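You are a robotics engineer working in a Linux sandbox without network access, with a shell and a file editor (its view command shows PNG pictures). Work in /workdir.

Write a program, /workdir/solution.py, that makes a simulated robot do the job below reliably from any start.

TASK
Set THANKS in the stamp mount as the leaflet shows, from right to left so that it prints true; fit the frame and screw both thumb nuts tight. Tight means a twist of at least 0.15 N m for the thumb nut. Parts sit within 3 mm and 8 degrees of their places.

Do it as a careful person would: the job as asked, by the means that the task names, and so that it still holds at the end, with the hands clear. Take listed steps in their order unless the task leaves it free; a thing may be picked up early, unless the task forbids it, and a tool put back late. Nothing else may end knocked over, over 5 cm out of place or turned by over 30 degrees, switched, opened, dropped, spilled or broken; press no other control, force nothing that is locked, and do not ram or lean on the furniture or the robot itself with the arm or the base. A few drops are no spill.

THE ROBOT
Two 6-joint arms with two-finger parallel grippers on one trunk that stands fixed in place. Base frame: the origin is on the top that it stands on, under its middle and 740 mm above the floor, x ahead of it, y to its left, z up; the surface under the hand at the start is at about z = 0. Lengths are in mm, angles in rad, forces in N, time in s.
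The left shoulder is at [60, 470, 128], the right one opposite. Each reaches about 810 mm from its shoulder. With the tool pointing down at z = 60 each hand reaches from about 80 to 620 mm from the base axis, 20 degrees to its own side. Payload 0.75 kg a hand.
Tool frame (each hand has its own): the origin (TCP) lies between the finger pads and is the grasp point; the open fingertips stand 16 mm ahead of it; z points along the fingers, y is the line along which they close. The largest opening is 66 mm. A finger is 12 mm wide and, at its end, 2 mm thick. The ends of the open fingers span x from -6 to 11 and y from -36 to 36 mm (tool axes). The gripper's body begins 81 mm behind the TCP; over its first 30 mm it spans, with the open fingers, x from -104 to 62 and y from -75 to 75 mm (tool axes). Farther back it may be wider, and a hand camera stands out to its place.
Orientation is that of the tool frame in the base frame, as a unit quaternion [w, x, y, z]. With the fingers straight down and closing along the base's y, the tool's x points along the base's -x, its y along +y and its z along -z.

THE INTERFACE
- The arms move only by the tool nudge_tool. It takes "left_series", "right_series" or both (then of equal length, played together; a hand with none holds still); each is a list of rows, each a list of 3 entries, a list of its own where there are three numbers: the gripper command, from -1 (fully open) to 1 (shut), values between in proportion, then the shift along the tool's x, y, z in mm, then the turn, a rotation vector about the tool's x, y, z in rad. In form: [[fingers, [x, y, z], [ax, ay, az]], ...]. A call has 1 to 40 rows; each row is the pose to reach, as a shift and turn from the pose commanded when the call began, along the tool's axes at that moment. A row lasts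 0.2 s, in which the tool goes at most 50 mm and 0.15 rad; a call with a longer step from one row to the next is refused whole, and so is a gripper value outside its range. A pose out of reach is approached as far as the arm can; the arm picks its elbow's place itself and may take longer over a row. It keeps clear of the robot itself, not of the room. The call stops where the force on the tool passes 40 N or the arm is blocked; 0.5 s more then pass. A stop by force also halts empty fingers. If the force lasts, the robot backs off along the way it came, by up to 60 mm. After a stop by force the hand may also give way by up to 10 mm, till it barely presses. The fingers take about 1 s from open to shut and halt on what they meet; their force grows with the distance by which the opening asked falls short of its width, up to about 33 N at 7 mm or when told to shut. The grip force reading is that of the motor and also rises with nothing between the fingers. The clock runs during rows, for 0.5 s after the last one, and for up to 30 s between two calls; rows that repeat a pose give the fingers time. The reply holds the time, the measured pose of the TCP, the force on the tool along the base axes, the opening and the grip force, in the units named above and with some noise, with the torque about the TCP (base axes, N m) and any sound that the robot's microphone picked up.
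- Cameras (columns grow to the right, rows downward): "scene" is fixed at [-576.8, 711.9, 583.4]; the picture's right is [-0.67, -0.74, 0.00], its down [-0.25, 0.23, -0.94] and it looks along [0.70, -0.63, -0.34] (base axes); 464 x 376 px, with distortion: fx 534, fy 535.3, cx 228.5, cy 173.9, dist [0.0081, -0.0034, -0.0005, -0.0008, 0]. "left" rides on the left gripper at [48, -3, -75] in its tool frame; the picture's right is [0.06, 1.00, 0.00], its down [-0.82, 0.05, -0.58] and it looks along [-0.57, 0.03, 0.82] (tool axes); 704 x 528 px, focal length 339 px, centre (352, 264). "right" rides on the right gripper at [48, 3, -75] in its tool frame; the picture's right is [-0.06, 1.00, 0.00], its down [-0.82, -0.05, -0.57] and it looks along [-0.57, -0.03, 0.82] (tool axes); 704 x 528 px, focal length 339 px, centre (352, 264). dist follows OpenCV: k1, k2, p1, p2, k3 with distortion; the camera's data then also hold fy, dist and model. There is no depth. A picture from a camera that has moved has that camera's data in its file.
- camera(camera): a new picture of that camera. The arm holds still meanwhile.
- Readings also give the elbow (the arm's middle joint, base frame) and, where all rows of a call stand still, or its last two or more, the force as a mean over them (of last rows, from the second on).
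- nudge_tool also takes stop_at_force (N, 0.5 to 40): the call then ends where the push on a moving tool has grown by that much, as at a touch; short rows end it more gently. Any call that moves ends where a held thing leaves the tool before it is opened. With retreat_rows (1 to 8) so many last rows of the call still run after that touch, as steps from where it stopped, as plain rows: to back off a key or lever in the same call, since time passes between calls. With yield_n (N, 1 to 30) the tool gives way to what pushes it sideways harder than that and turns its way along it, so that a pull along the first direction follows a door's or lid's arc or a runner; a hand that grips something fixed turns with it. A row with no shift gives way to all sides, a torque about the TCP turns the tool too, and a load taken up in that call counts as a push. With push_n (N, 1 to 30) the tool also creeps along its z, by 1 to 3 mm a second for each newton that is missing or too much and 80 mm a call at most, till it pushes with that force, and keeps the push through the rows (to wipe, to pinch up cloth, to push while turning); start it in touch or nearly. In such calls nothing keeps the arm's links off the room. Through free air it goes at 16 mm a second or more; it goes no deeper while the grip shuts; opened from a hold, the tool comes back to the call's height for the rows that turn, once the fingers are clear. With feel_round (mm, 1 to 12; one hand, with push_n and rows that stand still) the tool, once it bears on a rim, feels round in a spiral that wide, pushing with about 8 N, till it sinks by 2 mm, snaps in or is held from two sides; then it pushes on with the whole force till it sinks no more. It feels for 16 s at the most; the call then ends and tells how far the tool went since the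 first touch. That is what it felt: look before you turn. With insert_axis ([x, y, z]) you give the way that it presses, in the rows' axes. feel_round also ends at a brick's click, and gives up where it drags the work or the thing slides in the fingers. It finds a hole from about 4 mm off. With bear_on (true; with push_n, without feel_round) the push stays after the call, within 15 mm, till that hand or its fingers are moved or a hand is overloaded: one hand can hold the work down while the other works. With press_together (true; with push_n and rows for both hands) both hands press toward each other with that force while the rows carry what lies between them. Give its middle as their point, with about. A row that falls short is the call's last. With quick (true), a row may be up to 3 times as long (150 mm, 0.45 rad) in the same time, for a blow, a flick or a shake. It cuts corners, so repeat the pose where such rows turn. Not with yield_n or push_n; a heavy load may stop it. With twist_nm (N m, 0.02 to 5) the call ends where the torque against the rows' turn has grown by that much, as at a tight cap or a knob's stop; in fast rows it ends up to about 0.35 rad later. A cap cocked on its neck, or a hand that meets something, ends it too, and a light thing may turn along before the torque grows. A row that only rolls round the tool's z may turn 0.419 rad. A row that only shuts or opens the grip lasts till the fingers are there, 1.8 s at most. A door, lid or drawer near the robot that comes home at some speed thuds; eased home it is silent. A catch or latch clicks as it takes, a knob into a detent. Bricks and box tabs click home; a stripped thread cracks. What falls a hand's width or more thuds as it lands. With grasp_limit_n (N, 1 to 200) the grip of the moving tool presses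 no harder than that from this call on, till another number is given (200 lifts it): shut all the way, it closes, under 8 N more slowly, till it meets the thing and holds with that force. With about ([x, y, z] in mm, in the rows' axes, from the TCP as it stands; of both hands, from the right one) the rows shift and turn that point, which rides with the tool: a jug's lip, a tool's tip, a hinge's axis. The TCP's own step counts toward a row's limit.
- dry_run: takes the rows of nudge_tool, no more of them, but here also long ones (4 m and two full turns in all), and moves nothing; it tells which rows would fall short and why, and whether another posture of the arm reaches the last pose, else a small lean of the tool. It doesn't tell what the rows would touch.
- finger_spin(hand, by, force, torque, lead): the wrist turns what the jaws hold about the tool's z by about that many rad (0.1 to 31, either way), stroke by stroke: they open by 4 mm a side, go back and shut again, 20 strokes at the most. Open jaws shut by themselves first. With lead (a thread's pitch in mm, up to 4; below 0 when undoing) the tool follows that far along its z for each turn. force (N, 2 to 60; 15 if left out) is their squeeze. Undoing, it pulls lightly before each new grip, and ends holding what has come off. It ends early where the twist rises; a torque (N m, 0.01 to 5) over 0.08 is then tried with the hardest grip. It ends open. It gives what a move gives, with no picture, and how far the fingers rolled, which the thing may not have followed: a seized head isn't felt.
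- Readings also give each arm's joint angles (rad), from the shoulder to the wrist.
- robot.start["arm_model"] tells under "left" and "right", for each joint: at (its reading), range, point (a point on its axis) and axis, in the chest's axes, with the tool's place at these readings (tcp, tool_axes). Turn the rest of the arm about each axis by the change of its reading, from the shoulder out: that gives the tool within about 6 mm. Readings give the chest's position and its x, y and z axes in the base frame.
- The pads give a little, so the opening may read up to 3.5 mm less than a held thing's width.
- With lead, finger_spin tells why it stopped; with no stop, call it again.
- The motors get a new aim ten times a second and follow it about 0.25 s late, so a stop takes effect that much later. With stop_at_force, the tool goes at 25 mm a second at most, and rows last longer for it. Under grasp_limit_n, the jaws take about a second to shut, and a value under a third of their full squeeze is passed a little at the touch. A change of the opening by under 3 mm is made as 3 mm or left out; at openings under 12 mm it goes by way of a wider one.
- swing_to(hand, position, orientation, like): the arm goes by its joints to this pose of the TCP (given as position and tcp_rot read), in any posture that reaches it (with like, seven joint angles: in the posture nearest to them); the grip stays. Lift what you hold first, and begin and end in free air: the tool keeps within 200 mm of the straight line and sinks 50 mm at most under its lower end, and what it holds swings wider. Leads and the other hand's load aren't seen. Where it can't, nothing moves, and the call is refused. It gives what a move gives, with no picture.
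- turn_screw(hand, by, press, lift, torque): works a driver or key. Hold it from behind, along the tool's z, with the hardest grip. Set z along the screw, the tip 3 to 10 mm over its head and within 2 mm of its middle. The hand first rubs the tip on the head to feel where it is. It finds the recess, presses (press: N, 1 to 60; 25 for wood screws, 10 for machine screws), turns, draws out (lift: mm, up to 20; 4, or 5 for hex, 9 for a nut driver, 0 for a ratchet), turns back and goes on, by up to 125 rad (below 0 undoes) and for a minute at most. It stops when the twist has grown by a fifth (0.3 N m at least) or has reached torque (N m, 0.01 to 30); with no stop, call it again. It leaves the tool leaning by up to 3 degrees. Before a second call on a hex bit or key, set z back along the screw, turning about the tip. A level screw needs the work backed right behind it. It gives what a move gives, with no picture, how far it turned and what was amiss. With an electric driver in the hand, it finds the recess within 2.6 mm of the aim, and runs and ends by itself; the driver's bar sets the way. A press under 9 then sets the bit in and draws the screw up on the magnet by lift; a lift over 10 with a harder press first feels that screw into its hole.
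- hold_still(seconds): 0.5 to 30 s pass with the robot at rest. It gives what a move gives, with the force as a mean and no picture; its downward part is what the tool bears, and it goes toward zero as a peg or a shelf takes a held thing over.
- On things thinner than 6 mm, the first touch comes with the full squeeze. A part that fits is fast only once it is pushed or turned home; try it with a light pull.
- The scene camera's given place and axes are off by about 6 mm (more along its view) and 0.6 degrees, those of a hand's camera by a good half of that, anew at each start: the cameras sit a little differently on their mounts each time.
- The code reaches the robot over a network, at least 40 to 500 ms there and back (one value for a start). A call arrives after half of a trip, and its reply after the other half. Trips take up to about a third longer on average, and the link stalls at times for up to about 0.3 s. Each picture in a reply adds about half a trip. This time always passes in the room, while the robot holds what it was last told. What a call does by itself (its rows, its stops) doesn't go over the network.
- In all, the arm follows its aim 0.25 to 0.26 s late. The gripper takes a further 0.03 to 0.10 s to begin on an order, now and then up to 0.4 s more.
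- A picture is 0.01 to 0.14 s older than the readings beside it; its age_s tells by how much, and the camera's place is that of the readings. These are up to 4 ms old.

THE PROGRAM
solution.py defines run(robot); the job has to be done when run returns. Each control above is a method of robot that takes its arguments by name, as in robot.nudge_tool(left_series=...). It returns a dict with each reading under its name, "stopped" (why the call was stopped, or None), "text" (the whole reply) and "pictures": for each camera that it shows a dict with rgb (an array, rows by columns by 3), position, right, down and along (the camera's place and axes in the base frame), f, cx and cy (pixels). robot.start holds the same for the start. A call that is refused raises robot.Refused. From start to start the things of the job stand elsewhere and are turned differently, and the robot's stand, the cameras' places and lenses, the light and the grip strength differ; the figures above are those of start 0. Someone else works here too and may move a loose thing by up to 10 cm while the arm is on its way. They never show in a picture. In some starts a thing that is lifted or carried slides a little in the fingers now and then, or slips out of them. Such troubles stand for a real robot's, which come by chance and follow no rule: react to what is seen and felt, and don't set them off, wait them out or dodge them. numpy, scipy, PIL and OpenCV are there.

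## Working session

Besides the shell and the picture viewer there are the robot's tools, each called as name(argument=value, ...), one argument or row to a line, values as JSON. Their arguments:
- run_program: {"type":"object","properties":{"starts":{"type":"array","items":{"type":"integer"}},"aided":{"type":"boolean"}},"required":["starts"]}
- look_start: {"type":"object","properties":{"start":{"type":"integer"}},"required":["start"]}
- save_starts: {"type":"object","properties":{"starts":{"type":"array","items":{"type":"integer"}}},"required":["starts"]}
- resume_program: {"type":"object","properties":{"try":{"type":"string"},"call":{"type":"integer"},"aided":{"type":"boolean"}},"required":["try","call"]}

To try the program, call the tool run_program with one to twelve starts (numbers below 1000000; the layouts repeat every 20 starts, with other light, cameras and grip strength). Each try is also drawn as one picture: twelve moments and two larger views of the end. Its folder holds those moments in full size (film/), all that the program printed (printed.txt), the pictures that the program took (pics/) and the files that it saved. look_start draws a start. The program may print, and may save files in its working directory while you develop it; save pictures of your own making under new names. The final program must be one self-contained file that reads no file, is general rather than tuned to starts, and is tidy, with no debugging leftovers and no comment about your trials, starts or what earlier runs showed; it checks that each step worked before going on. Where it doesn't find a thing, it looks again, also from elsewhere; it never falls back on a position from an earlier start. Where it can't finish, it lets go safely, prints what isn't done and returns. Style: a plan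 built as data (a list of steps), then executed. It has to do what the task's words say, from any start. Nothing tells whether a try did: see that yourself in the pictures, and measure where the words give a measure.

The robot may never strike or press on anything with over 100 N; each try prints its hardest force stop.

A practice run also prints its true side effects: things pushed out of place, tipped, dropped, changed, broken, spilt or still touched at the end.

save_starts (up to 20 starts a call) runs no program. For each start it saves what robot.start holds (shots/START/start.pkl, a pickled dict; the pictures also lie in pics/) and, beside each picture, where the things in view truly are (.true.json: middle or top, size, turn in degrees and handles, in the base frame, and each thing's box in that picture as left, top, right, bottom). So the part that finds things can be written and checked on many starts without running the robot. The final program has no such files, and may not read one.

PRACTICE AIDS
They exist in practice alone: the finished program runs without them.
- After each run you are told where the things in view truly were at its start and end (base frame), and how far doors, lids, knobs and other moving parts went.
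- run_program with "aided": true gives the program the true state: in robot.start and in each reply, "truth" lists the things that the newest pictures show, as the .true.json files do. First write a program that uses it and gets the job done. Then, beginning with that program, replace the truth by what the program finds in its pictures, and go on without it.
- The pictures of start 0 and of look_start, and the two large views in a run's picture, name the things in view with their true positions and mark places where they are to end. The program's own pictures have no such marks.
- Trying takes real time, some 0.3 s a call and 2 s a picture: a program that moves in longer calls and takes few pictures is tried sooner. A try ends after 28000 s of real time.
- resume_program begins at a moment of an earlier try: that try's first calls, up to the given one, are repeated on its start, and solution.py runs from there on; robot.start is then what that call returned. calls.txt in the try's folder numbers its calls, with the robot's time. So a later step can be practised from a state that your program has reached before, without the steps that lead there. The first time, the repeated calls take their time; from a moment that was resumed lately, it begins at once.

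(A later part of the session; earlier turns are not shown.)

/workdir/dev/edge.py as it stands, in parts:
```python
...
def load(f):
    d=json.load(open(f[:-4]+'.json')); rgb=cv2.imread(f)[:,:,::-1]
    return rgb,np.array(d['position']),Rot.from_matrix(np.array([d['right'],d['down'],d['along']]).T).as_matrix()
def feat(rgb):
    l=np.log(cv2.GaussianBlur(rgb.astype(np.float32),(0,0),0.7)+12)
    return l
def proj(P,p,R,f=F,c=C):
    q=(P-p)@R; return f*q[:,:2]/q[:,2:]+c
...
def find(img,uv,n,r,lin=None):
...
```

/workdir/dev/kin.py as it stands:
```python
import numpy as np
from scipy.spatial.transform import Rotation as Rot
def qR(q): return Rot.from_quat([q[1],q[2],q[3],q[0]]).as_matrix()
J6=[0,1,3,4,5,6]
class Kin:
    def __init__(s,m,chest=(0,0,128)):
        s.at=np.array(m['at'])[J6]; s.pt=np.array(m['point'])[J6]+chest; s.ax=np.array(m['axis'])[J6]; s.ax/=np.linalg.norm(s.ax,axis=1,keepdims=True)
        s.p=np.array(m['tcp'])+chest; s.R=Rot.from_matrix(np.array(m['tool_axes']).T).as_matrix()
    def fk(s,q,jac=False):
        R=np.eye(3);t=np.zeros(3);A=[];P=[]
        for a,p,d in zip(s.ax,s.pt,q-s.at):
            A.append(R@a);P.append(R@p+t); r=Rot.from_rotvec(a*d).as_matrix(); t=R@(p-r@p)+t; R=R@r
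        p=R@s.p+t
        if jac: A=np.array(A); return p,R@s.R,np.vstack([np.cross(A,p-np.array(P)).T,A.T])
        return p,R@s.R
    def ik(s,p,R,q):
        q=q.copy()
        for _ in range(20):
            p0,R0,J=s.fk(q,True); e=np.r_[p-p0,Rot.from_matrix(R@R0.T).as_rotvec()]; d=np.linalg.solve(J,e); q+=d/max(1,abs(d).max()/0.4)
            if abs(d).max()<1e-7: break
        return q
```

View /workdir/dev/m1.png

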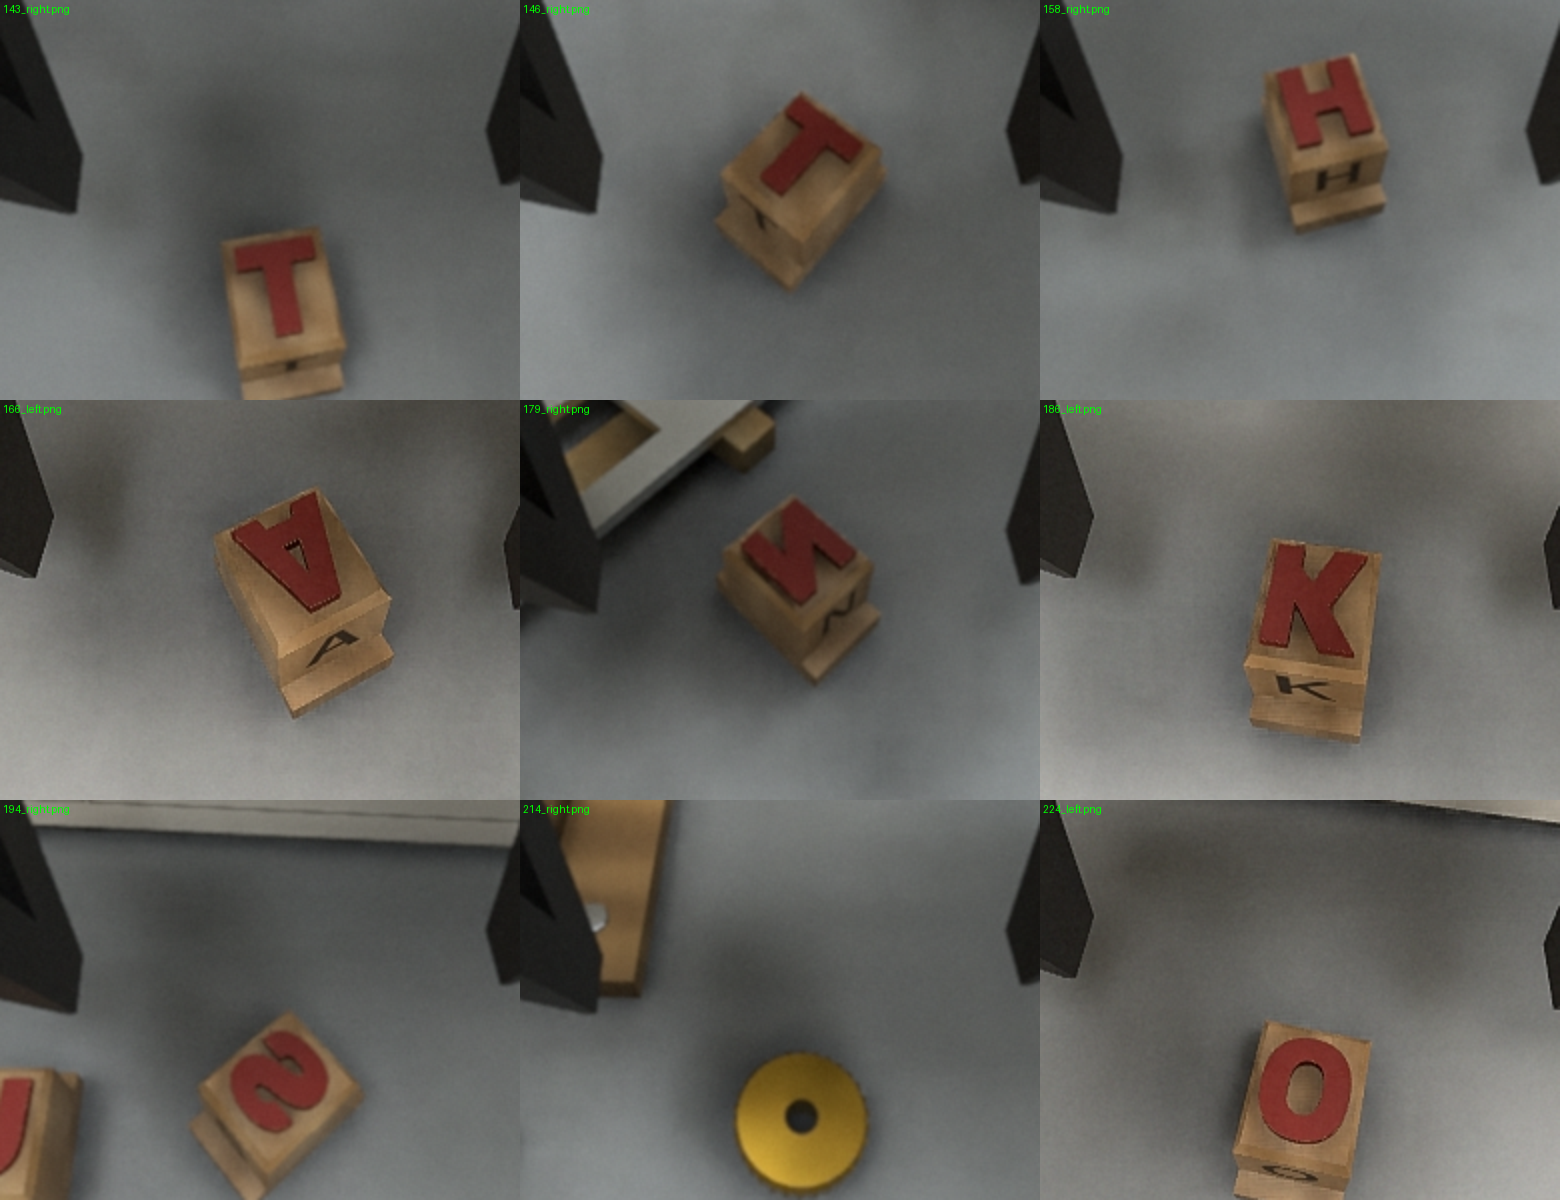

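View /workdir/dev/m2.png

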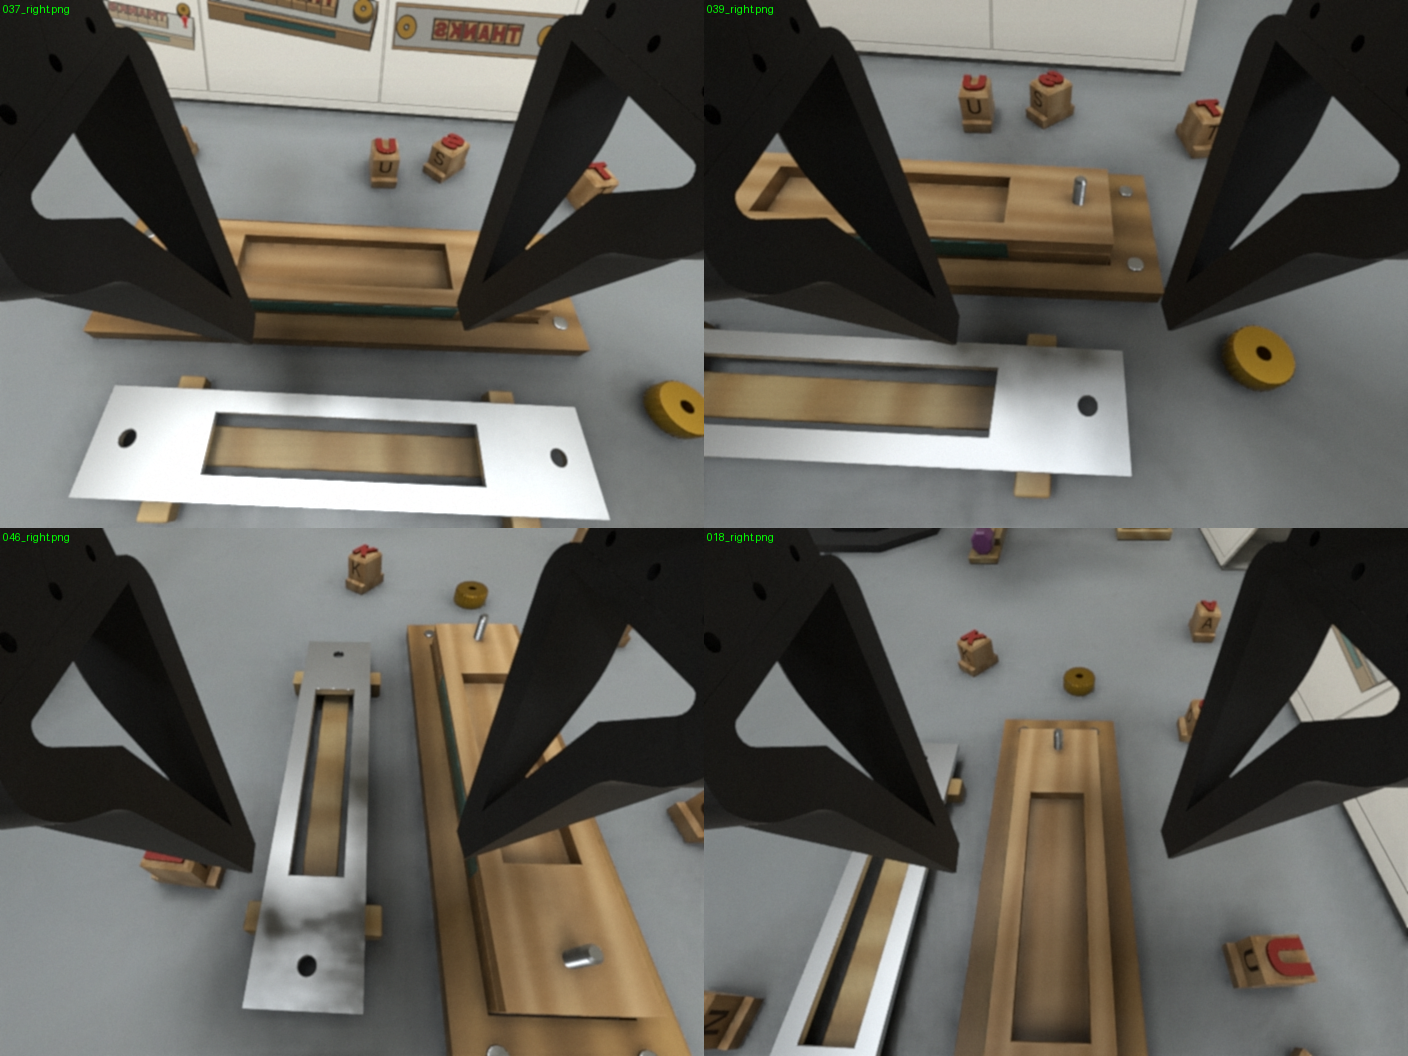

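View /workdir/dev/m1.png

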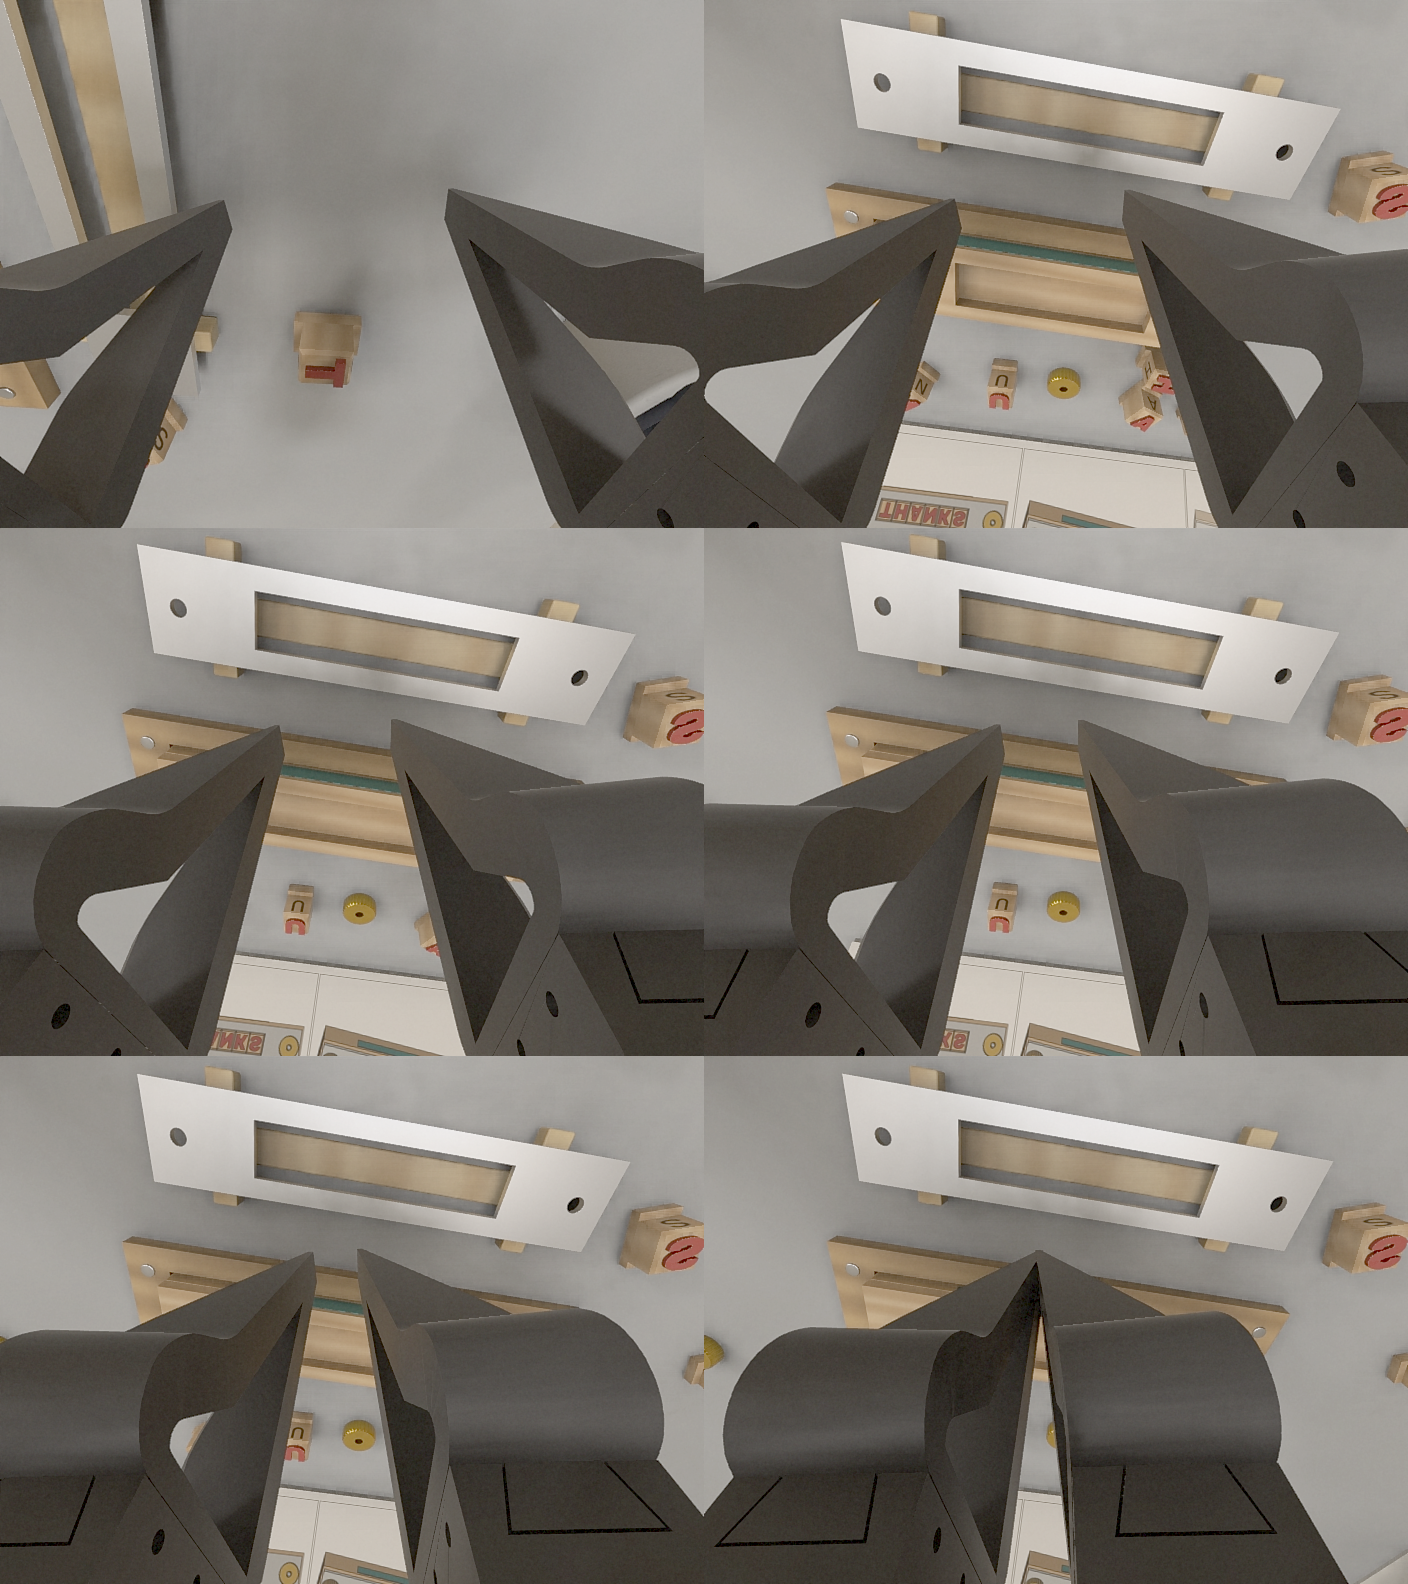

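View /workdir/dev/m2.png

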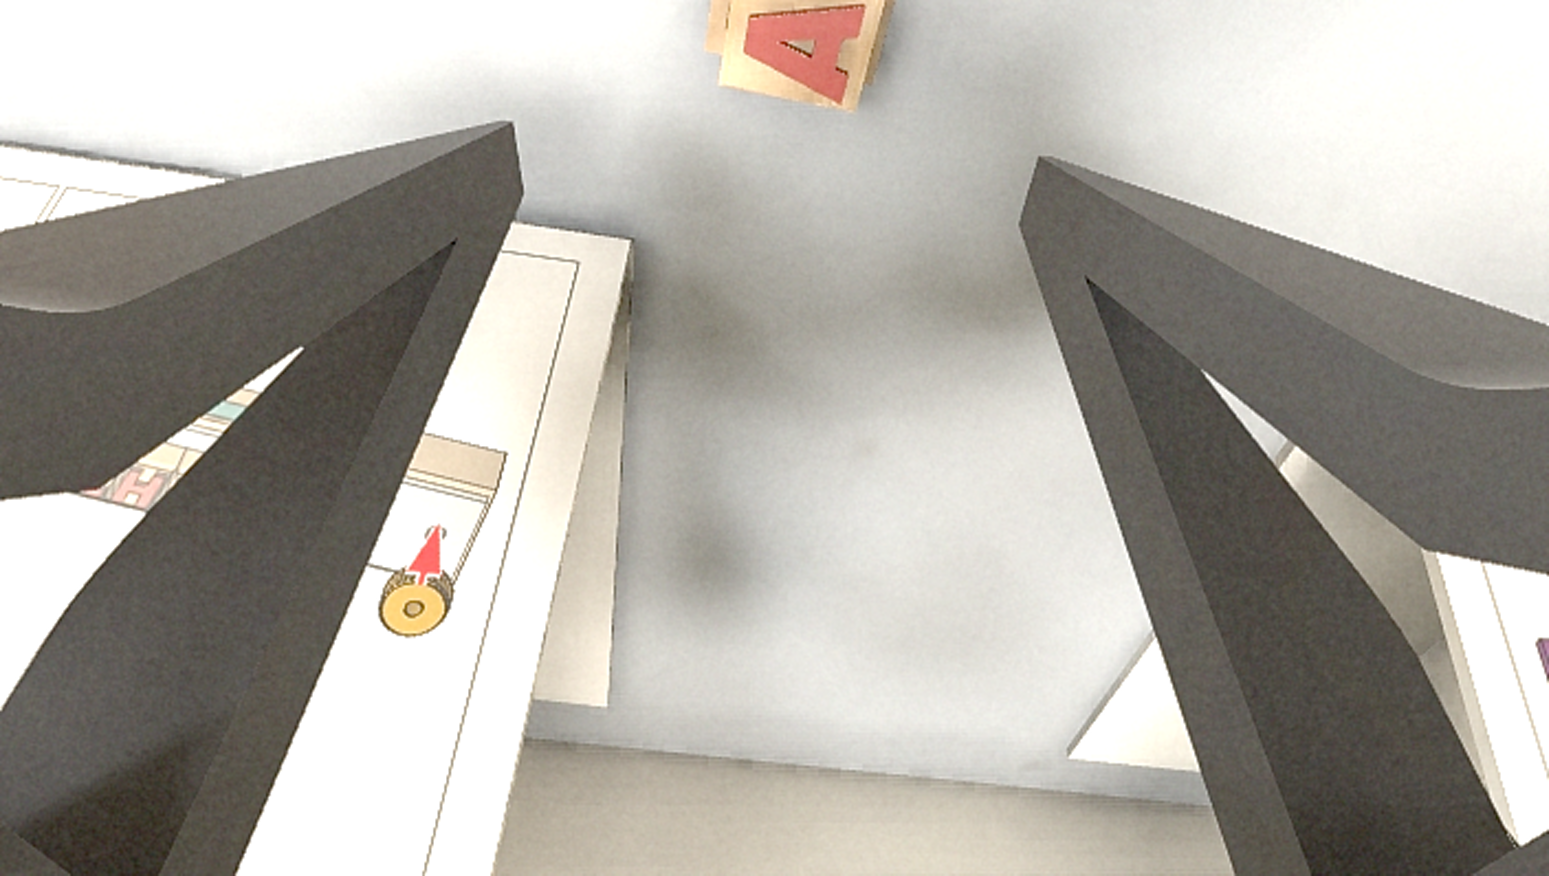

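```bash
cd /workdir; python3 - <<'E'
import pickle,numpy as np,sys
sys.path.insert(0,'dev')
from kin import *
L=pickle.load(open('runs/003_start0/log.pkl','rb'))
last=None
for i,(k,kw,rep) in enumerate(L):
    if k=='cam':
        p=list(rep['pictures'].values())[0]
        R=qR(last['right_tcp_rot']); t=np.array(last['right_position'])
        C=np.array([p['right'],p['down'],p['along']]).T
        print(i+1,last['right_width'],last['right_grasp_force'],(R.T@(p['position']-t)).round(2),np.degrees(Rot.from_matrix(R.T@C).as_rotvec()).round(2), )
    else: last=rep; 
E
cat runs/003_start0/calls.txt | sed -n 60,92p | cut -c1-150
```

```text
3 66.0 0.1 [ 47.81   2.81 -74.73] [-26.92 -28.38  90.16]
5 66.0 0.2 [ 47.41   2.86 -74.52] [-26.89 -28.47  90.2 ]
7 66.0 0.0 [ 47.76   3.1  -74.82] [-26.78 -28.48  90.22]
9 66.0 0.0 [ 47.51   3.36 -74.7 ] [-26.86 -28.46  90.21]
11 66.0 0.1 [ 47.23   2.86 -74.39] [-26.81 -28.46  90.19]
13 66.0 0.0 [ 47.65   3.   -74.87] [-26.82 -28.46  90.24]
15 66.0 0.2 [ 47.71   2.2  -74.49] [-26.95 -28.5   90.09]
17 66.0 0.0 [ 47.78   2.9  -74.84] [-26.8  -28.46  90.23]
19 66.0 0.0 [ 48.27   2.63 -74.66] [-26.95 -28.49  90.17]
21 66.0 0.1 [ 47.59   2.53 -74.57] [-26.86 -28.58  90.29]
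23 66.0 0.0 [ 47.67   3.03 -74.71] [-26.75 -28.58  90.27]
25 66.0 0.2 [ 48.14   3.25 -74.65] [-26.83 -28.67  90.19]
27 66.0 0.2 [ 48.12   3.29 -74.68] [-26.77 -28.62  90.18]
29 66.0 0.1 [ 48.21   3.42 -74.82] [-26.83 -28.58  90.11]
31 66.0 0.0 [ 48.09   3.38 -74.57] [-26.86 -28.67  90.21]
33 66.0 0.1 [ 47.41   3.2  -74.6 ] [-26.84 -28.46  90.13]
35 66.0 0.0 [ 47.69   2.75 -74.82] [-26.82 -28.54  90.19]
37 66.0 0.0 [ 47.52   2.77 -74.81] [-26.8  -28.46  90.17]
39 66.0 0.1 [ 47.42   2.93 -74.7 ] [-26.84 -28.5   90.12]
41 66.0 0.1 [ 47.8    2.7  -74.36] [-26.94 -28.45  90.21]
43 66.0 0.1 [ 48.01   2.23 -74.5 ] [-26.98 -28.48  90.18]
45 66.0 0.0 [ 47.66   3.29 -74.6 ] [-26.79 -28.51  90.15]
47 66.0 0.0 [ 47.84   2.86 -74.8 ] [-26.87 -28.43  90.18]
49 66.0 0.0 [ 47.67   2.97 -74.61] [-26.89 -28.57  90.15]
51 66.0 0.0 [ 47.66   2.48 -74.53] [-26.95 -28.48  90.19]
53 66.0 0.0 [ 47.95   2.11 -74.64] [-26.9  -28.47  90.22]
55 66.0 0.0 [ 48.     2.51 -74.62] [-26.85 -28.46  90.2 ]
57 66.0 0.0 [ 48.3    2.41 -74.75] [-26.94 -28.48  90.27]
59 66.0 0.2 [ 47.66   2.75 -74.55] [-26.9  -28.4   90.18]
61 66.0 0.0 [ 47.56   2.93 -74.62] [-26.79 -28.54  90.22]
63 66.0 0.1 [ 47.93   3.35 -74.78] [-26.85 -28.66  90.1 ]
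66 50.0 0.1 [ 47.59   3.16 -74.72] [-26.87 -28.62  90.14]
68 33.0 0.1 [ 47.47   2.85 -74.7 ] [-26.85 -28.58  90.26]
70 23.0 0.0 [ 47.05   2.89 -74.79] [-26.82 -28.49  90.24]
72 13.0 0.1 [ 47.3    2.67 -74.5 ] [-26.87 -28.45  90.26]
74 0.0 25.4 [ 47.27   2.86 -74.91] [-26.9  -28.44  90.27]
76 66.0 0.1 [ 47.33   2.91 -74.7 ] [-26.82 -28.55  90.22]
79 66.0 0.1 [ 47.57   3.17 -74.5 ] [-26.9  -28.54  90.12]
82 66.0 0.0 [ 47.34   3.32 -74.4 ] [-26.81 -28.57  90.2 ]
85 66.0 0.0 [ 47.64   2.82 -74.8 ] [-26.88 -28.41  90.19]
88 66.0 0.0 [ 47.96   3.21 -74.62] [-26.84 -28.37  90.22]
91 66.0 0.1 [ 47.72   2.87 -74.63] [-26.76 -28.46  90.15]
94 66.0 0.1 [ 47.72   2.87 -74.63] [-26.78 -28.44  90.13]
97 66.0 0.0 [ 47.59   2.9  -74.71] [-26.86 -28.42  90.24]
100 66.0 0.0 [ 47.14   2.69 -74.91] [-26.75 -28.51  90.15]
103 66.0 0.0 [ 47.31   2.69 -74.61] [-26.79 -28.5   90.16]
106 66.0 0.1 [ 47.05   2.95 -75.31] [-26.76 -28.48  90.12]
109 66.0 0.2 [ 47.35   2.74 -74.61] [-26.77 -28.52  90.2 ]
112 66.0 0.1 [ 47.07   3.08 -74.63] [-26.79 -28.44  90.16]
115 66.0 0.0 [ 47.6    2.71 -75.04] [-26.84 -28.48  90.18]
118 66.0 0.0 [ 47.4    3.18 -74.55] [-26.78 -28.46  90.23]
121 66.0 0.2 [ 48.01   3.26 -75.22] [-26.84 -28.51  90.16]
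124 66.0 0.0 [ 47.68   3.02 -74.91] [-26.86 -28.49  90.2 ]
127 66.0 0.1 [ 47.49   2.98 -75.01] [-26.72 -28.47  90.17]
130 66.0 0.1 [ 47.15   2.97 -74.82] [-26.78 -28.49  90.18]
133 66.0 0.3 [ 47.59   3.05 -74.42] [-26.81 -28.54  90.15]
136 66.0 0.0 [ 47.4    3.   -74.71] [-26.73 -28.51  90.14]
139 66.0 0.0 [ 47.56   2.78 -74.42] [-26.8  -28.6   90.12]
142 66.0 0.1 [ 47.59   2.76 -74.52] [-26.84 -28.53  90.2 ]
145 66.0 0.0 [ 47.69   3.06 -74.41] [-26.74 -28.53  90.18]
148 66.0 0.0 [ 47.71   2.97 -74.61] [-26.92 -28.55  90.17]
60 90.5 s nudge_tool
61 90.9 s camera
62 93.5 s nudge_tool
63 93.9 s camera
64 98.0 s nudge_tool
65 100.0 s nudge_tool
66 100.4 s camera
67 102.6 s nudge_tool
68 103.0 s camera
69 105.2 s nudge_tool
70 105.5 s camera
71 107.8 s nudge_tool
72 108.1 s camera
73 110.4 s nudge_tool
74 110.8 s camera
75 113.4 s nudge_tool
76 113.8 s camera
77 115.0 s nudge_tool
78 116.1 s nudge_tool
79 116.5 s camera
80 117.7 s nudge_tool
81 118.8 s nudge_tool
82 119.1 s camera
83 120.4 s nudge_tool
84 121.4 s nudge_tool
85 121.8 s camera
86 123.0 s nudge_tool
87 124.2 s nudge_tool
88 124.5 s camera
89 125.8 s nudge_tool
90 126.8 s nudge_tool
91 127.2 s camera
92 128.4 s nudge_tool
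```

```bash
cd /workdir; cat > dev/fing.py <<'E'
import sys,glob,pickle; sys.path.insert(0,'dev')
from edge import *
from kin import qR
def gn(fun,x,it,fs):
    for _ in range(it):
        r=fun(x); J=np.stack([(fun(x+1e-4*e)-r)/1e-4 for e in np.eye(len(x))],1); w=1/(1+(r/fs)**2); x=x-np.linalg.solve(J.T@(w[:,None]*J)+1e-6*np.eye(len(x)),J.T@(w*r))
    return x
p0=np.array([47.6,2.9,-74.65]); R0=Rot.from_rotvec(np.radians([-26.83,-28.51,90.18])).as_matrix()
f=341.5;c=np.array([351.4,266.8])
# hand-picked corners
pts={66:dict(A=[(232,229),(444,219)],B=[(224,200),(450,189)]),50:dict(A=[(257,228),(418,219)],B=[(250,199),(423,190)]),23:dict(A=[(299,228),(375,221)],B=[(295,197),(377,192)])}
def tri(key,e):
    p=p0+e[:3];R=Rot.from_rotvec(e[3:]/100).as_matrix()@R0
    fun=lambda x:np.concatenate([proj(np.array([[x[0],s*(w/2+x[1]),x[2]]]),p,R,f,c)[0]-pts[w][key][k] for w in pts for k,s in enumerate((-1,1))])
    s=least_squares(fun,[0,0,10.]); return s.x,s.fun
s=least_squares(lambda e:np.r_[tri('A',e)[1],tri('B',e)[1],e*[1,.01,1,.1,1,.1]],np.zeros(6)); print(s.x.round(2),tri('A',s.x),tri('B',s.x))
V=[dict(w=w,f=feat(load(f'runs/003_start0/pics/{n}_right.png')[0])) for n,w in (('064',66),('080',50),('082',33),('085',23),('087',13))]
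M=dict(ax=tri('A',s.x)[0][0],ay=0,az=tri('A',s.x)[0][2],bx=tri('B',s.x)[0][0],by=0,bz=tri('B',s.x)[0][2],a2x=-12,a2y=0,cy=20,cx=20,b2y=1,b2x=6.)
def model(M,w):
    P=[];T=[]
    for s in(-1,1):
        g=lambda x,y,z:np.array([x,s*(w/2+y),z])
        for a,b,t in ((g(M['ax'],M['ay'],M['az']),g(M['a2x'],M['a2y'],-30),np.linspace(.04,.95,30)),(g(M['ax'],M['ay'],M['az']),g(M['bx'],M['by'],M['bz']),np.linspace(.15,.85,10)),(g(M['b2x'],M['b2y'],M['bz']),g(M['cx'],M['cy'],-10),np.linspace(.05,.8,25))):
            P.append(a+t[:,None]*(b-a));T.append(np.tile((b-a)/np.linalg.norm(b-a),(len(t),1)))
    return np.vstack(P),np.vstack(T)
e=s.x; M['b2x']=M['bx']
def pj(P,e): return proj(P,p0+e[:3],Rot.from_rotvec(e[3:]/100).as_matrix()@R0,f,c)
def draw():
    ims=[]
    for v in V[:4]:
        im=(np.exp(v['f'])/267)**.5*255; im=im.astype(np.uint8).copy()
        for u in pj(model(M,v['w'])[0],e): cv2.circle(im,tuple(int(round(a)) for a in u),1,(255,0,0),-1)
        ims.append(im[:,:,::-1])
    cv2.imwrite('dev/m1.png',np.vstack([np.hstack(ims[:2]),np.hstack(ims[2:])]))
# first guess of the long lines from two far pixels each
def linefit(keys,idx,obs):
    def fun(x):
        m={**M,**dict(zip(keys,x))};r=[]
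        for w,k,u in obs:
            q=pj(model(m,w)[0][k*65+np.array(idx)],e); d=q[1]-q[0]; d/=np.linalg.norm(d); r.append(d[0]*(u[1]-q[0][1])-d[1]*(u[0]-q[0][0]))
        return r
    M.update(zip(keys,least_squares(fun,[M[k] for k in keys]).x))
linefit(['a2x','a2y'],[0,29],[(66,0,(123,525)),(66,1,(561,525)),(23,0,(238,500)),(23,1,(436,500))])
linefit(['cx','cy'],[40,64],[(66,0,(0,264)),(66,1,(700,254)),(23,0,(99,278)),(23,1,(560,253))])
N=list(M)
for r in(6,4,3,2,2):
    for v in V:
        P,T=model(M,v['w']); uv=pj(P,e); t=pj(P+.1*T,e)-uv; t/=np.linalg.norm(t,axis=1,keepdims=True); n=np.stack([t[:,1],-t[:,0]],1)
        i=np.where((uv>4).all(1)&(uv<[700,524]).all(1))[0]; off,st=find(v['f'],uv[i],n[i],r); k=st>.15; v['c']=i[k],n[i][k],(uv[i]+off[:,None]*n[i])[k]
    def fun(x):
        m=dict(zip(N,x[6:])); return np.concatenate([((pj(model(m,v['w'])[0][v['c'][0]],x[:6])-v['c'][2])*v['c'][1]).sum(1) for v in V]+[x[:6]*[1,.01,1,.01,1,.01],(x[6:]-[M[k] for k in N])*.02])
    x=gn(fun,np.r_[e,[M[k] for k in N]],5,r/6); e=x[:6]; M=dict(zip(N,x[6:])); print(e.round(2),{k:round(float(a),2) for k,a in M.items()},np.median(abs(fun(x))).round(3))
draw()
E
python3 dev/fing.py
```

```text
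[-0.03  2.67 -0.03 -1.31  0.03 -0.98] (array([-2.47166314,  0.27066147, 20.44076608]), array([ 0.0172286 ,  0.2908784 ,  0.55207748, -0.3694177 ,  0.31729857,
        0.02188069,  0.74553267,  0.92498372,  1.16625105, -2.12733166,
        0.35580898,  1.10132   ])) (array([ 6.62330614,  1.0275664 , 22.0893981 ]), array([-0.47823602,  0.34212747, -0.96122114, -0.32258682, -0.24669233,
       -0.01468129, -0.7520743 ,  0.06315185, -0.81415851, -0.3129239 ,
        0.20947284,  0.39273521]))
[-0.01  4.2   0.02  0.06 -0.01 -0.82] {'ax': -1.93, 'ay': -0.11, 'az': 19.31, 'bx': 57.02, 'by': -0.06, 'bz': 28.89, 'a2x': -20.39, 'a2y': 5.1, 'cy': 14.48, 'cx': 13.5, 'b2y': -2.56, 'b2x': 5.99} 0.075
[ 0.    4.39  0.    0.19  0.   -0.67] {'ax': -2.57, 'ay': 0.09, 'az': 17.4, 'bx': 54.69, 'by': -0.79, 'bz': 30.09, 'a2x': -20.17, 'a2y': 5.0, 'cy': 15.04, 'cx': 13.38, 'b2y': -2.94, 'b2x': 5.77} 0.093
[-0.    4.39  0.    0.18 -0.   -0.67] {'ax': -2.42, 'ay': 0.05, 'az': 17.77, 'bx': 54.71, 'by': -0.68, 'bz': 29.81, 'a2x': -20.17, 'a2y': 5.0, 'cy': 14.99, 'cx': 13.38, 'b2y': -2.78, 'b2x': 5.83} 0.083
[-0.    4.39  0.    0.18  0.   -0.66] {'ax': -2.38, 'ay': 0.03, 'az': 17.88, 'bx': 54.66, 'by': -0.56, 'bz': 28.86, 'a2x': -20.18, 'a2y': 5.01, 'cy': 15.04, 'cx': 13.35, 'b2y': -2.37, 'b2x': 6.03} 0.077
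[ 0.    4.39 -0.    0.18  0.   -0.66] {'ax': -2.4, 'ay': 0.04, 'az': 17.81, 'bx': 54.66, 'by': -0.58, 'bz': 29.31, 'a2x': -20.18, 'a2y': 5.01, 'cy': 15.03, 'cx': 13.35, 'b2y': -2.56, 'b2x': 5.95} 0.08
```

View /workdir/dev/m1.png

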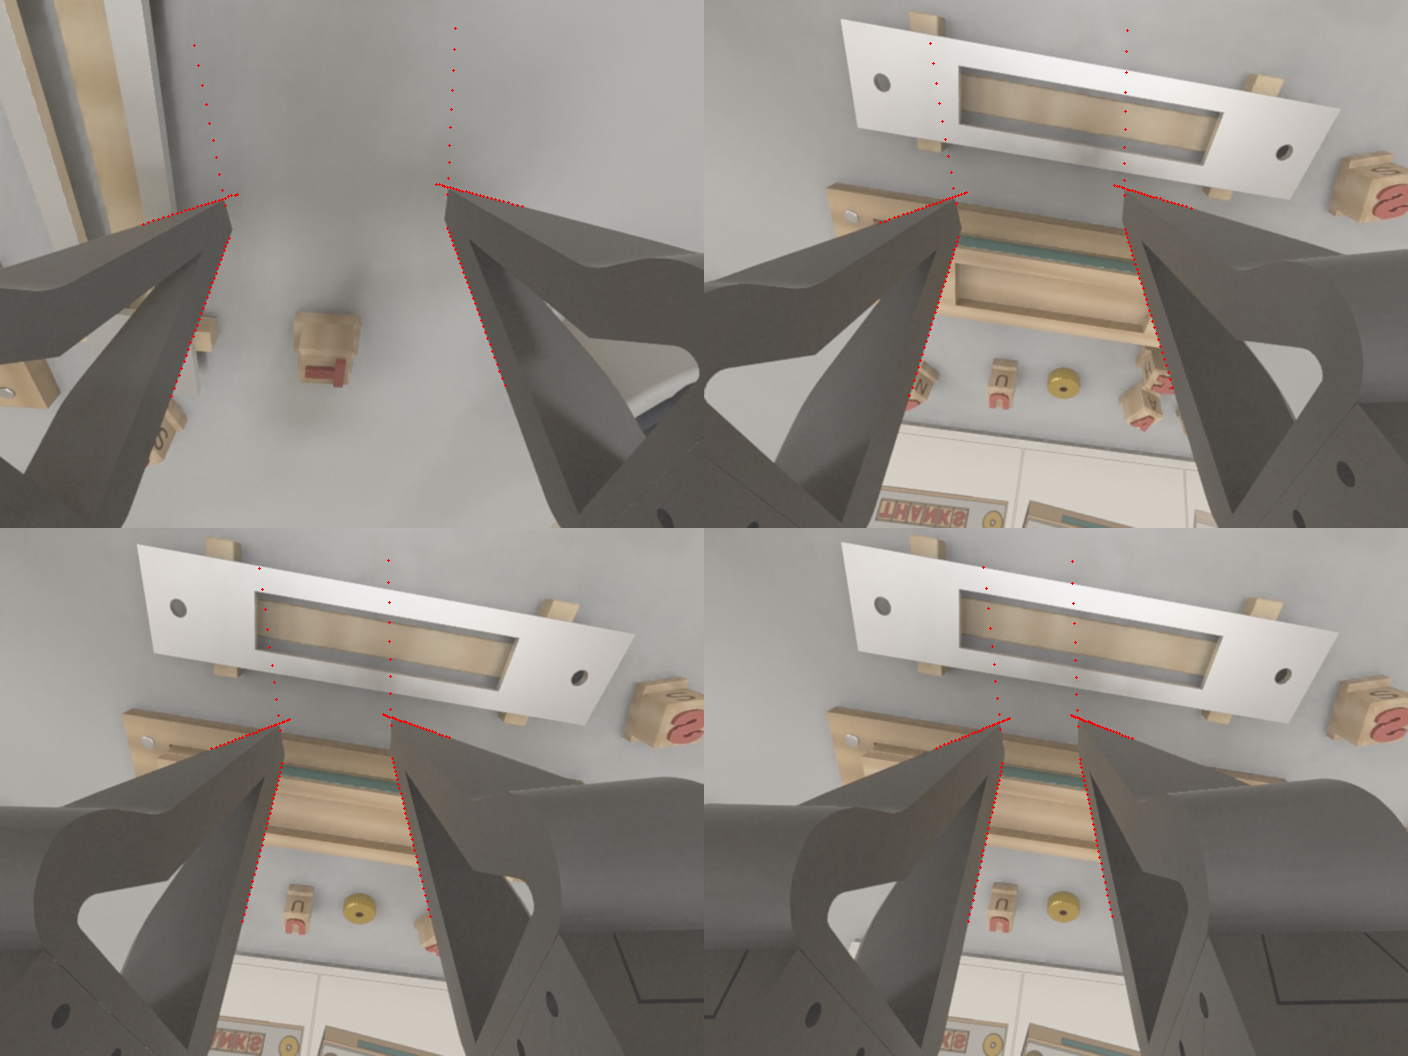

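```bash
cd /workdir; cat > dev/fing2.py <<'E'
import sys,glob,pickle; sys.path.insert(0,'dev')
from edge import *
from kin import qR
def gn(fun,x,it,fs):
    for _ in range(it):
        r=fun(x); J=np.stack([(fun(x+1e-4*e)-r)/1e-4 for e in np.eye(len(x))],1); w=1/(1+(r/fs)**2); x=x-np.linalg.solve(J.T@(w[:,None]*J)+1e-6*np.eye(len(x)),J.T@(w*r))
    return x
p0=np.array([47.6,2.9,-74.65]); R0=Rot.from_rotvec(np.radians([-26.83,-28.51,90.18])).as_matrix()
M=np.array([-2.7,.1,-20.2,5, 0,17.8,.8,19.5, 6.2,2,13.4,15.])
def model(M,w):
    P=[];T=[]
    for s in(-1,1):
        g=lambda x,y,z:np.array([x,s*(w/2+y),z])
        for a,b,t in ((g(M[0],M[1],17),g(M[2],M[3],-30),np.linspace(.04,1.2,36)),(g(-2,M[4],M[5]),g(7,M[6],M[7]),np.linspace(.1,.85,10)),(g(M[8],M[9],17),g(M[10],M[11],-10),np.linspace(.05,1.4,30))):
            P.append(a+t[:,None]*(b-a));T.append(np.tile((b-a)/np.linalg.norm(b-a),(len(t),1)))
    return np.vstack(P),np.vstack(T)
def pj(P,v,e): return proj(P,v['p']+e[:3],Rot.from_rotvec(e[3:6]/100).as_matrix()@v['R'],e[6]+339,e[7:9]+[351.5,263.5])
def match(v,M,e,r):
    P,T=model(M,v['w']); uv=pj(P,v,e); t=pj(P+.1*T,v,e)-uv; t/=np.linalg.norm(t,axis=1,keepdims=True); n=np.stack([t[:,1],-t[:,0]],1)
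    i=np.where((uv>4).all(1)&(uv<[700,524]).all(1))[0]; off,st=find(v['f'],uv[i],n[i],r); k=st>.15; v['c']=i[k],n[i][k],(uv[i]+off[:,None]*n[i])[k]
def res(v,M,e): return ((pj(model(M,v['w'])[0][v['c'][0]],v,e)-v['c'][2])*v['c'][1]).sum(1)
V=[dict(w=w,p=p0,R=R0,f=feat(load(f'runs/003_start0/pics/{n}_right.png')[0])) for n,w in (('064',66),('080',50),('082',33),('085',23),('087',13))]
e=np.array([0,4.39,0,.18,0,-.66,2.5,-.1,3.3]); e0=e.copy()
for r in(6,4,3,2,2):
    for v in V: match(v,M,e,r)
    fun=lambda x:np.concatenate([res(v,x[9:],x[:9]) for v in V]+[(x[:9]-e0)*[9,.01,9,.01,9,.01,9,9,9],(x[9:]-M)*.05])
    x=gn(fun,np.r_[e,M],5,r/6); e=x[:9]; M=x[9:]; print(e.round(2),M.round(2),np.median(abs(fun(x))).round(3))
ims=[]
for v in V[:4]:
    im=(np.exp(v['f'])/267)**.5*255; im=im.astype(np.uint8).copy()
    for u in pj(model(M,v['w'])[0],v,e): cv2.circle(im,tuple(int(round(a)) for a in u),1,(255,0,0),-1)
    ims.append(im[:,:,::-1])
cv2.imwrite('dev/m1.png',np.vstack([np.hstack(ims[:2]),np.hstack(ims[2:])]))
E=[]
sig=np.array([3,3,3,.7,.7,.7,3.5,3,3])
for s in range(20):
    st=pickle.load(open(f'shots/{s}/start.pkl','rb'))
    for h in('left','right'):
        p=st['pictures'][h]; R=qR(st[h+'_tcp_rot']); t=np.array(st[h+'_position'])
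        v=dict(w=66,p=R.T@(p['position']-t),R=Rot.from_matrix(R.T@np.array([p['right'],p['down'],p['along']]).T).as_matrix(),f=feat(p['rgb'])); e=np.zeros(9)
        for r in(30,20,12,8,5,3,2,2):
            match(v,M,e,r); e=gn(lambda e:np.r_[res(v,M,e),e/sig*max(.3,r/8)],e,3,r/5)
        x=res(v,M,e); print(s,h,v['p'].round(1),e.round(2),len(x),(abs(x)<.4).mean().round(2)); E.append(e)
E=np.array(E); print(np.median(E,0).round(2),E.mean(0).round(2),E.std(0).round(2)); print(E[::2].mean(0).round(2),E[1::2].mean(0).round(2))
E
python3 dev/fing2.py
```

```text
[-0.    4.37  0.    0.17  0.   -0.69  2.5  -0.1   3.3 ] [ -2.75   0.15 -20.18   5.    -0.09  19.3   -0.04  19.63   8.09   3.78
  13.33  15.05] 0.087
[-0.    4.33 -0.    0.16 -0.   -0.72  2.5  -0.1   3.3 ] [ -2.71   0.13 -20.17   4.99  -0.16  19.16  -0.04  19.61   8.27   3.01
  13.36  14.96] 0.079
[ 0.    4.34  0.    0.16  0.   -0.72  2.5  -0.1   3.3 ] [ -2.72   0.13 -20.17   4.99  -0.16  19.15  -0.03  19.62   8.28   2.97
  13.37  14.95] 0.074
[ 0.    4.34  0.    0.16  0.   -0.72  2.5  -0.1   3.3 ] [ -2.73   0.14 -20.16   4.99  -0.16  19.14  -0.03  19.63   8.29   2.94
  13.36  14.98] 0.07
[-0.    4.34  0.    0.16 -0.   -0.72  2.5  -0.1   3.3 ] [ -2.72   0.14 -20.16   4.99  -0.16  19.14  -0.03  19.63   8.29   2.94
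  13.36  14.98] 0.071
0 left [ 47.8  -2.3 -74.7] [ 1.13 -2.62  7.56 -0.11 -0.    0.61  3.14 -1.77  3.77] 152 0.99
0 right [ 47.6   3.2 -74.6] [-0.24  4.05  0.08 -0.    0.01 -0.75  2.08  0.29  4.02] 152 1.0
1 left [ 47.4  -3.2 -74.5] [ 3.93  0.94  0.53  0.13 -0.1  -0.33  1.09 -1.08  3.64] 152 0.99
1 right [ 47.9   2.5 -74.7] [-1.85  2.58  4.83 -0.62  0.42  0.19  1.07  2.14  2.92] 152 0.99
2 left [ 48.3  -3.2 -74.3] [-4.66  1.57  7.36  0.13  0.12 -0.34  1.6  -2.5   3.95] 152 0.98
2 right [ 48.2   2.9 -74.5] [ 0.91 -3.57 -0.71  0.1   0.25  0.11  3.13  1.92  2.59] 151 0.97
3 left [ 47.4  -3.3 -74.1] [-3.46 -1.68  1.24  0.68 -0.72 -0.1  -0.97 -1.17  5.5 ] 151 0.98
3 right [ 48.2   2.7 -74.8] [ 2.49 -3.63 -0.36  0.02  0.41  0.09  1.19  1.44  3.84] 152 1.0
4 left [ 48.   -3.4 -74.7] [-0.98  2.79  1.53 -0.5   2.72 -0.32 19.9   5.03 -0.56] 148 0.94
4 right [ 48.4   2.7 -74.5] [-5.7  -3.95  2.53 -0.12 -0.73  0.47 -0.2   1.37  4.99] 152 0.99
5 left [ 48.4  -2.7 -74.2] [-4.5  -2.15  5.34  0.24 -0.01  0.04  1.39 -1.13  5.05] 152 0.99
5 right [ 48.2   3.2 -74.5] [-1.66 -2.49  2.09 -0.14  0.32  0.6   0.67  0.45  4.56] 152 0.99
6 left [ 47.6  -3.7 -74.6] [ 0.55 -1.01 -0.14  0.27 -1.6   0.11  0.56  0.12  4.81] 152 0.99
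6 right [ 48.2   2.7 -74.9] [-0.06 -0.45 -2.55 -0.03 -0.09  0.17  0.89  0.65  4.16] 152 1.0
7 left [ 47.8  -3.4 -74.5] [-1.83 -0.56 10.01  0.19 -0.29 -0.16  0.91 -1.52  4.39] 152 0.99
7 right [ 48.4   2.5 -74.5] [ 1.02 -4.41 -0.65  0.13 -0.42  0.18  0.31  1.75  4.4 ] 152 0.99
8 left [ 47.9  -2.4 -74.6] [-3.08 -2.81  6.19 -0.2   0.49 -0.46  3.34 -1.15  3.46] 152 0.97
8 right [ 47.5   3.2 -74.5] [ 1.24  2.63 -0.67  0.75  2.5   0.42 19.88 -1.32 -0.34] 150 0.92
9 left [ 48.5  -2.6 -74.6] [-3.94 -2.63  7.96  0.89  0.08 -0.14 -0.3  -0.48  4.62] 152 0.99
9 right [ 48.    3.3 -74.8] [-0.74 -0.84 -3.12 -0.16  0.3   0.7   3.2   0.07  3.03] 151 0.97
10 left [ 47.7  -3.5 -74.4] [-0.3   0.84 -0.21 -0.52  0.19  0.22 11.32  2.93  0.51] 152 0.97
10 right [ 48.5   2.9 -74.6] [-0.75 -2.22  1.73 -0.03  0.9   0.11  9.5   0.31  1.32] 152 0.96
11 left [ 47.1  -3.1 -74.5] [-1.07  1.76  6.48 -0.48  1.   -1.37  8.03 -0.35  2.63] 150 0.97
11 right [ 47.9   2.8 -74.6] [ 1.33 -1.06 -1.01  0.49  0.06 -0.13  1.44  0.87  3.73] 152 0.98
12 left [ 47.4  -2.7 -74.2] [ 0.43  2.96  1.11 -0.31  0.07 -0.16  0.12 -2.04  4.7 ] 152 1.0
12 right [ 48.2   2.6 -74.5] [-1.75  2.23  3.53  0.27  0.67 -0.31  3.35  1.51  3.4 ] 152 0.98
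13 left [ 47.5  -3.1 -74.4] [ 1.5  -1.6   2.95  0.12  0.24 -0.4   2.14 -0.44  4.03] 152 0.99
13 right [ 48.2   2.5 -74.7] [ 0.17 -0.11  0.1   0.22 -0.29 -0.11  0.94  1.57  4.51] 152 0.99
14 left [ 47.3  -3.1 -74.3] [ 1.78 -1.76  1.08  0.21  1.71 -0.2   9.87 -1.14  0.14] 152 0.96
14 right [ 47.8   2.6 -74.9] [-1.98 -0.4  -1.86 -0.38 -0.52  0.4   1.02  0.62  4.47] 150 0.99
15 left [ 47.7  -3.2 -74.5] [-3.51 -1.51  0.71  0.1  -0.14  0.52 -0.23 -0.66  4.87] 152 0.99
15 right [ 48.3   2.8 -74.7] [-2.36  3.6   5.64 -0.19  1.3  -0.04  6.68 -0.51  2.37] 152 0.99
16 left [ 47.5  -2.5 -74.7] [-0.82 -0.44  1.76 -0.15  0.04 -0.66 11.38  0.6   3.38] 152 0.99
16 right [ 47.4   2.9 -74.5] [ 4.82 -0.46 -2.59 -0.05  0.76  0.46  5.29  1.    0.73] 152 0.97
17 left [ 48.2  -2.8 -74.6] [-2.24 -2.45  4.01 -0.54  0.89  0.44 11.93  0.54  1.97] 151 0.97
17 right [ 48.1   3.3 -74.7] [-1.41  1.96  3.12  0.09  0.16 -0.34  2.51  0.91  3.5 ] 152 0.96
18 left [ 47.9  -3.5 -74.3] [-2.89  0.29  5.17  0.2  -0.38 -0.57  2.19 -1.43  4.4 ] 152 0.99
18 right [ 47.6   2.9 -74. ] [ 1.49  2.69 -7.9   0.    1.25  1.23  8.76 -0.45  1.37] 152 0.97
19 left [ 48.3  -3.  -74.3] [ 1.38  1.72  3.66 -0.39  0.33 -0.9   0.43 -1.02  4.01] 152 0.99
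19 right [ 48.1   3.2 -74.4] [-4.77  0.33  6.11 -0.29  2.2   0.32 13.69  0.86  1.58] 152 0.98
[-0.79 -0.46  1.63 -0.    0.17 -0.    2.11  0.2   3.75] [-0.81 -0.3   2.07  0.    0.35 -0.01  4.33  0.17  3.26] [2.36 2.24 3.56 0.34 0.85 0.48 5.29 1.47 1.56]
[-1.13 -0.42  3.72 -0.    0.23 -0.21  4.39 -0.43  3.46] [-0.49 -0.18  0.42  0.    0.47  0.19  4.27  0.77  3.06]
```

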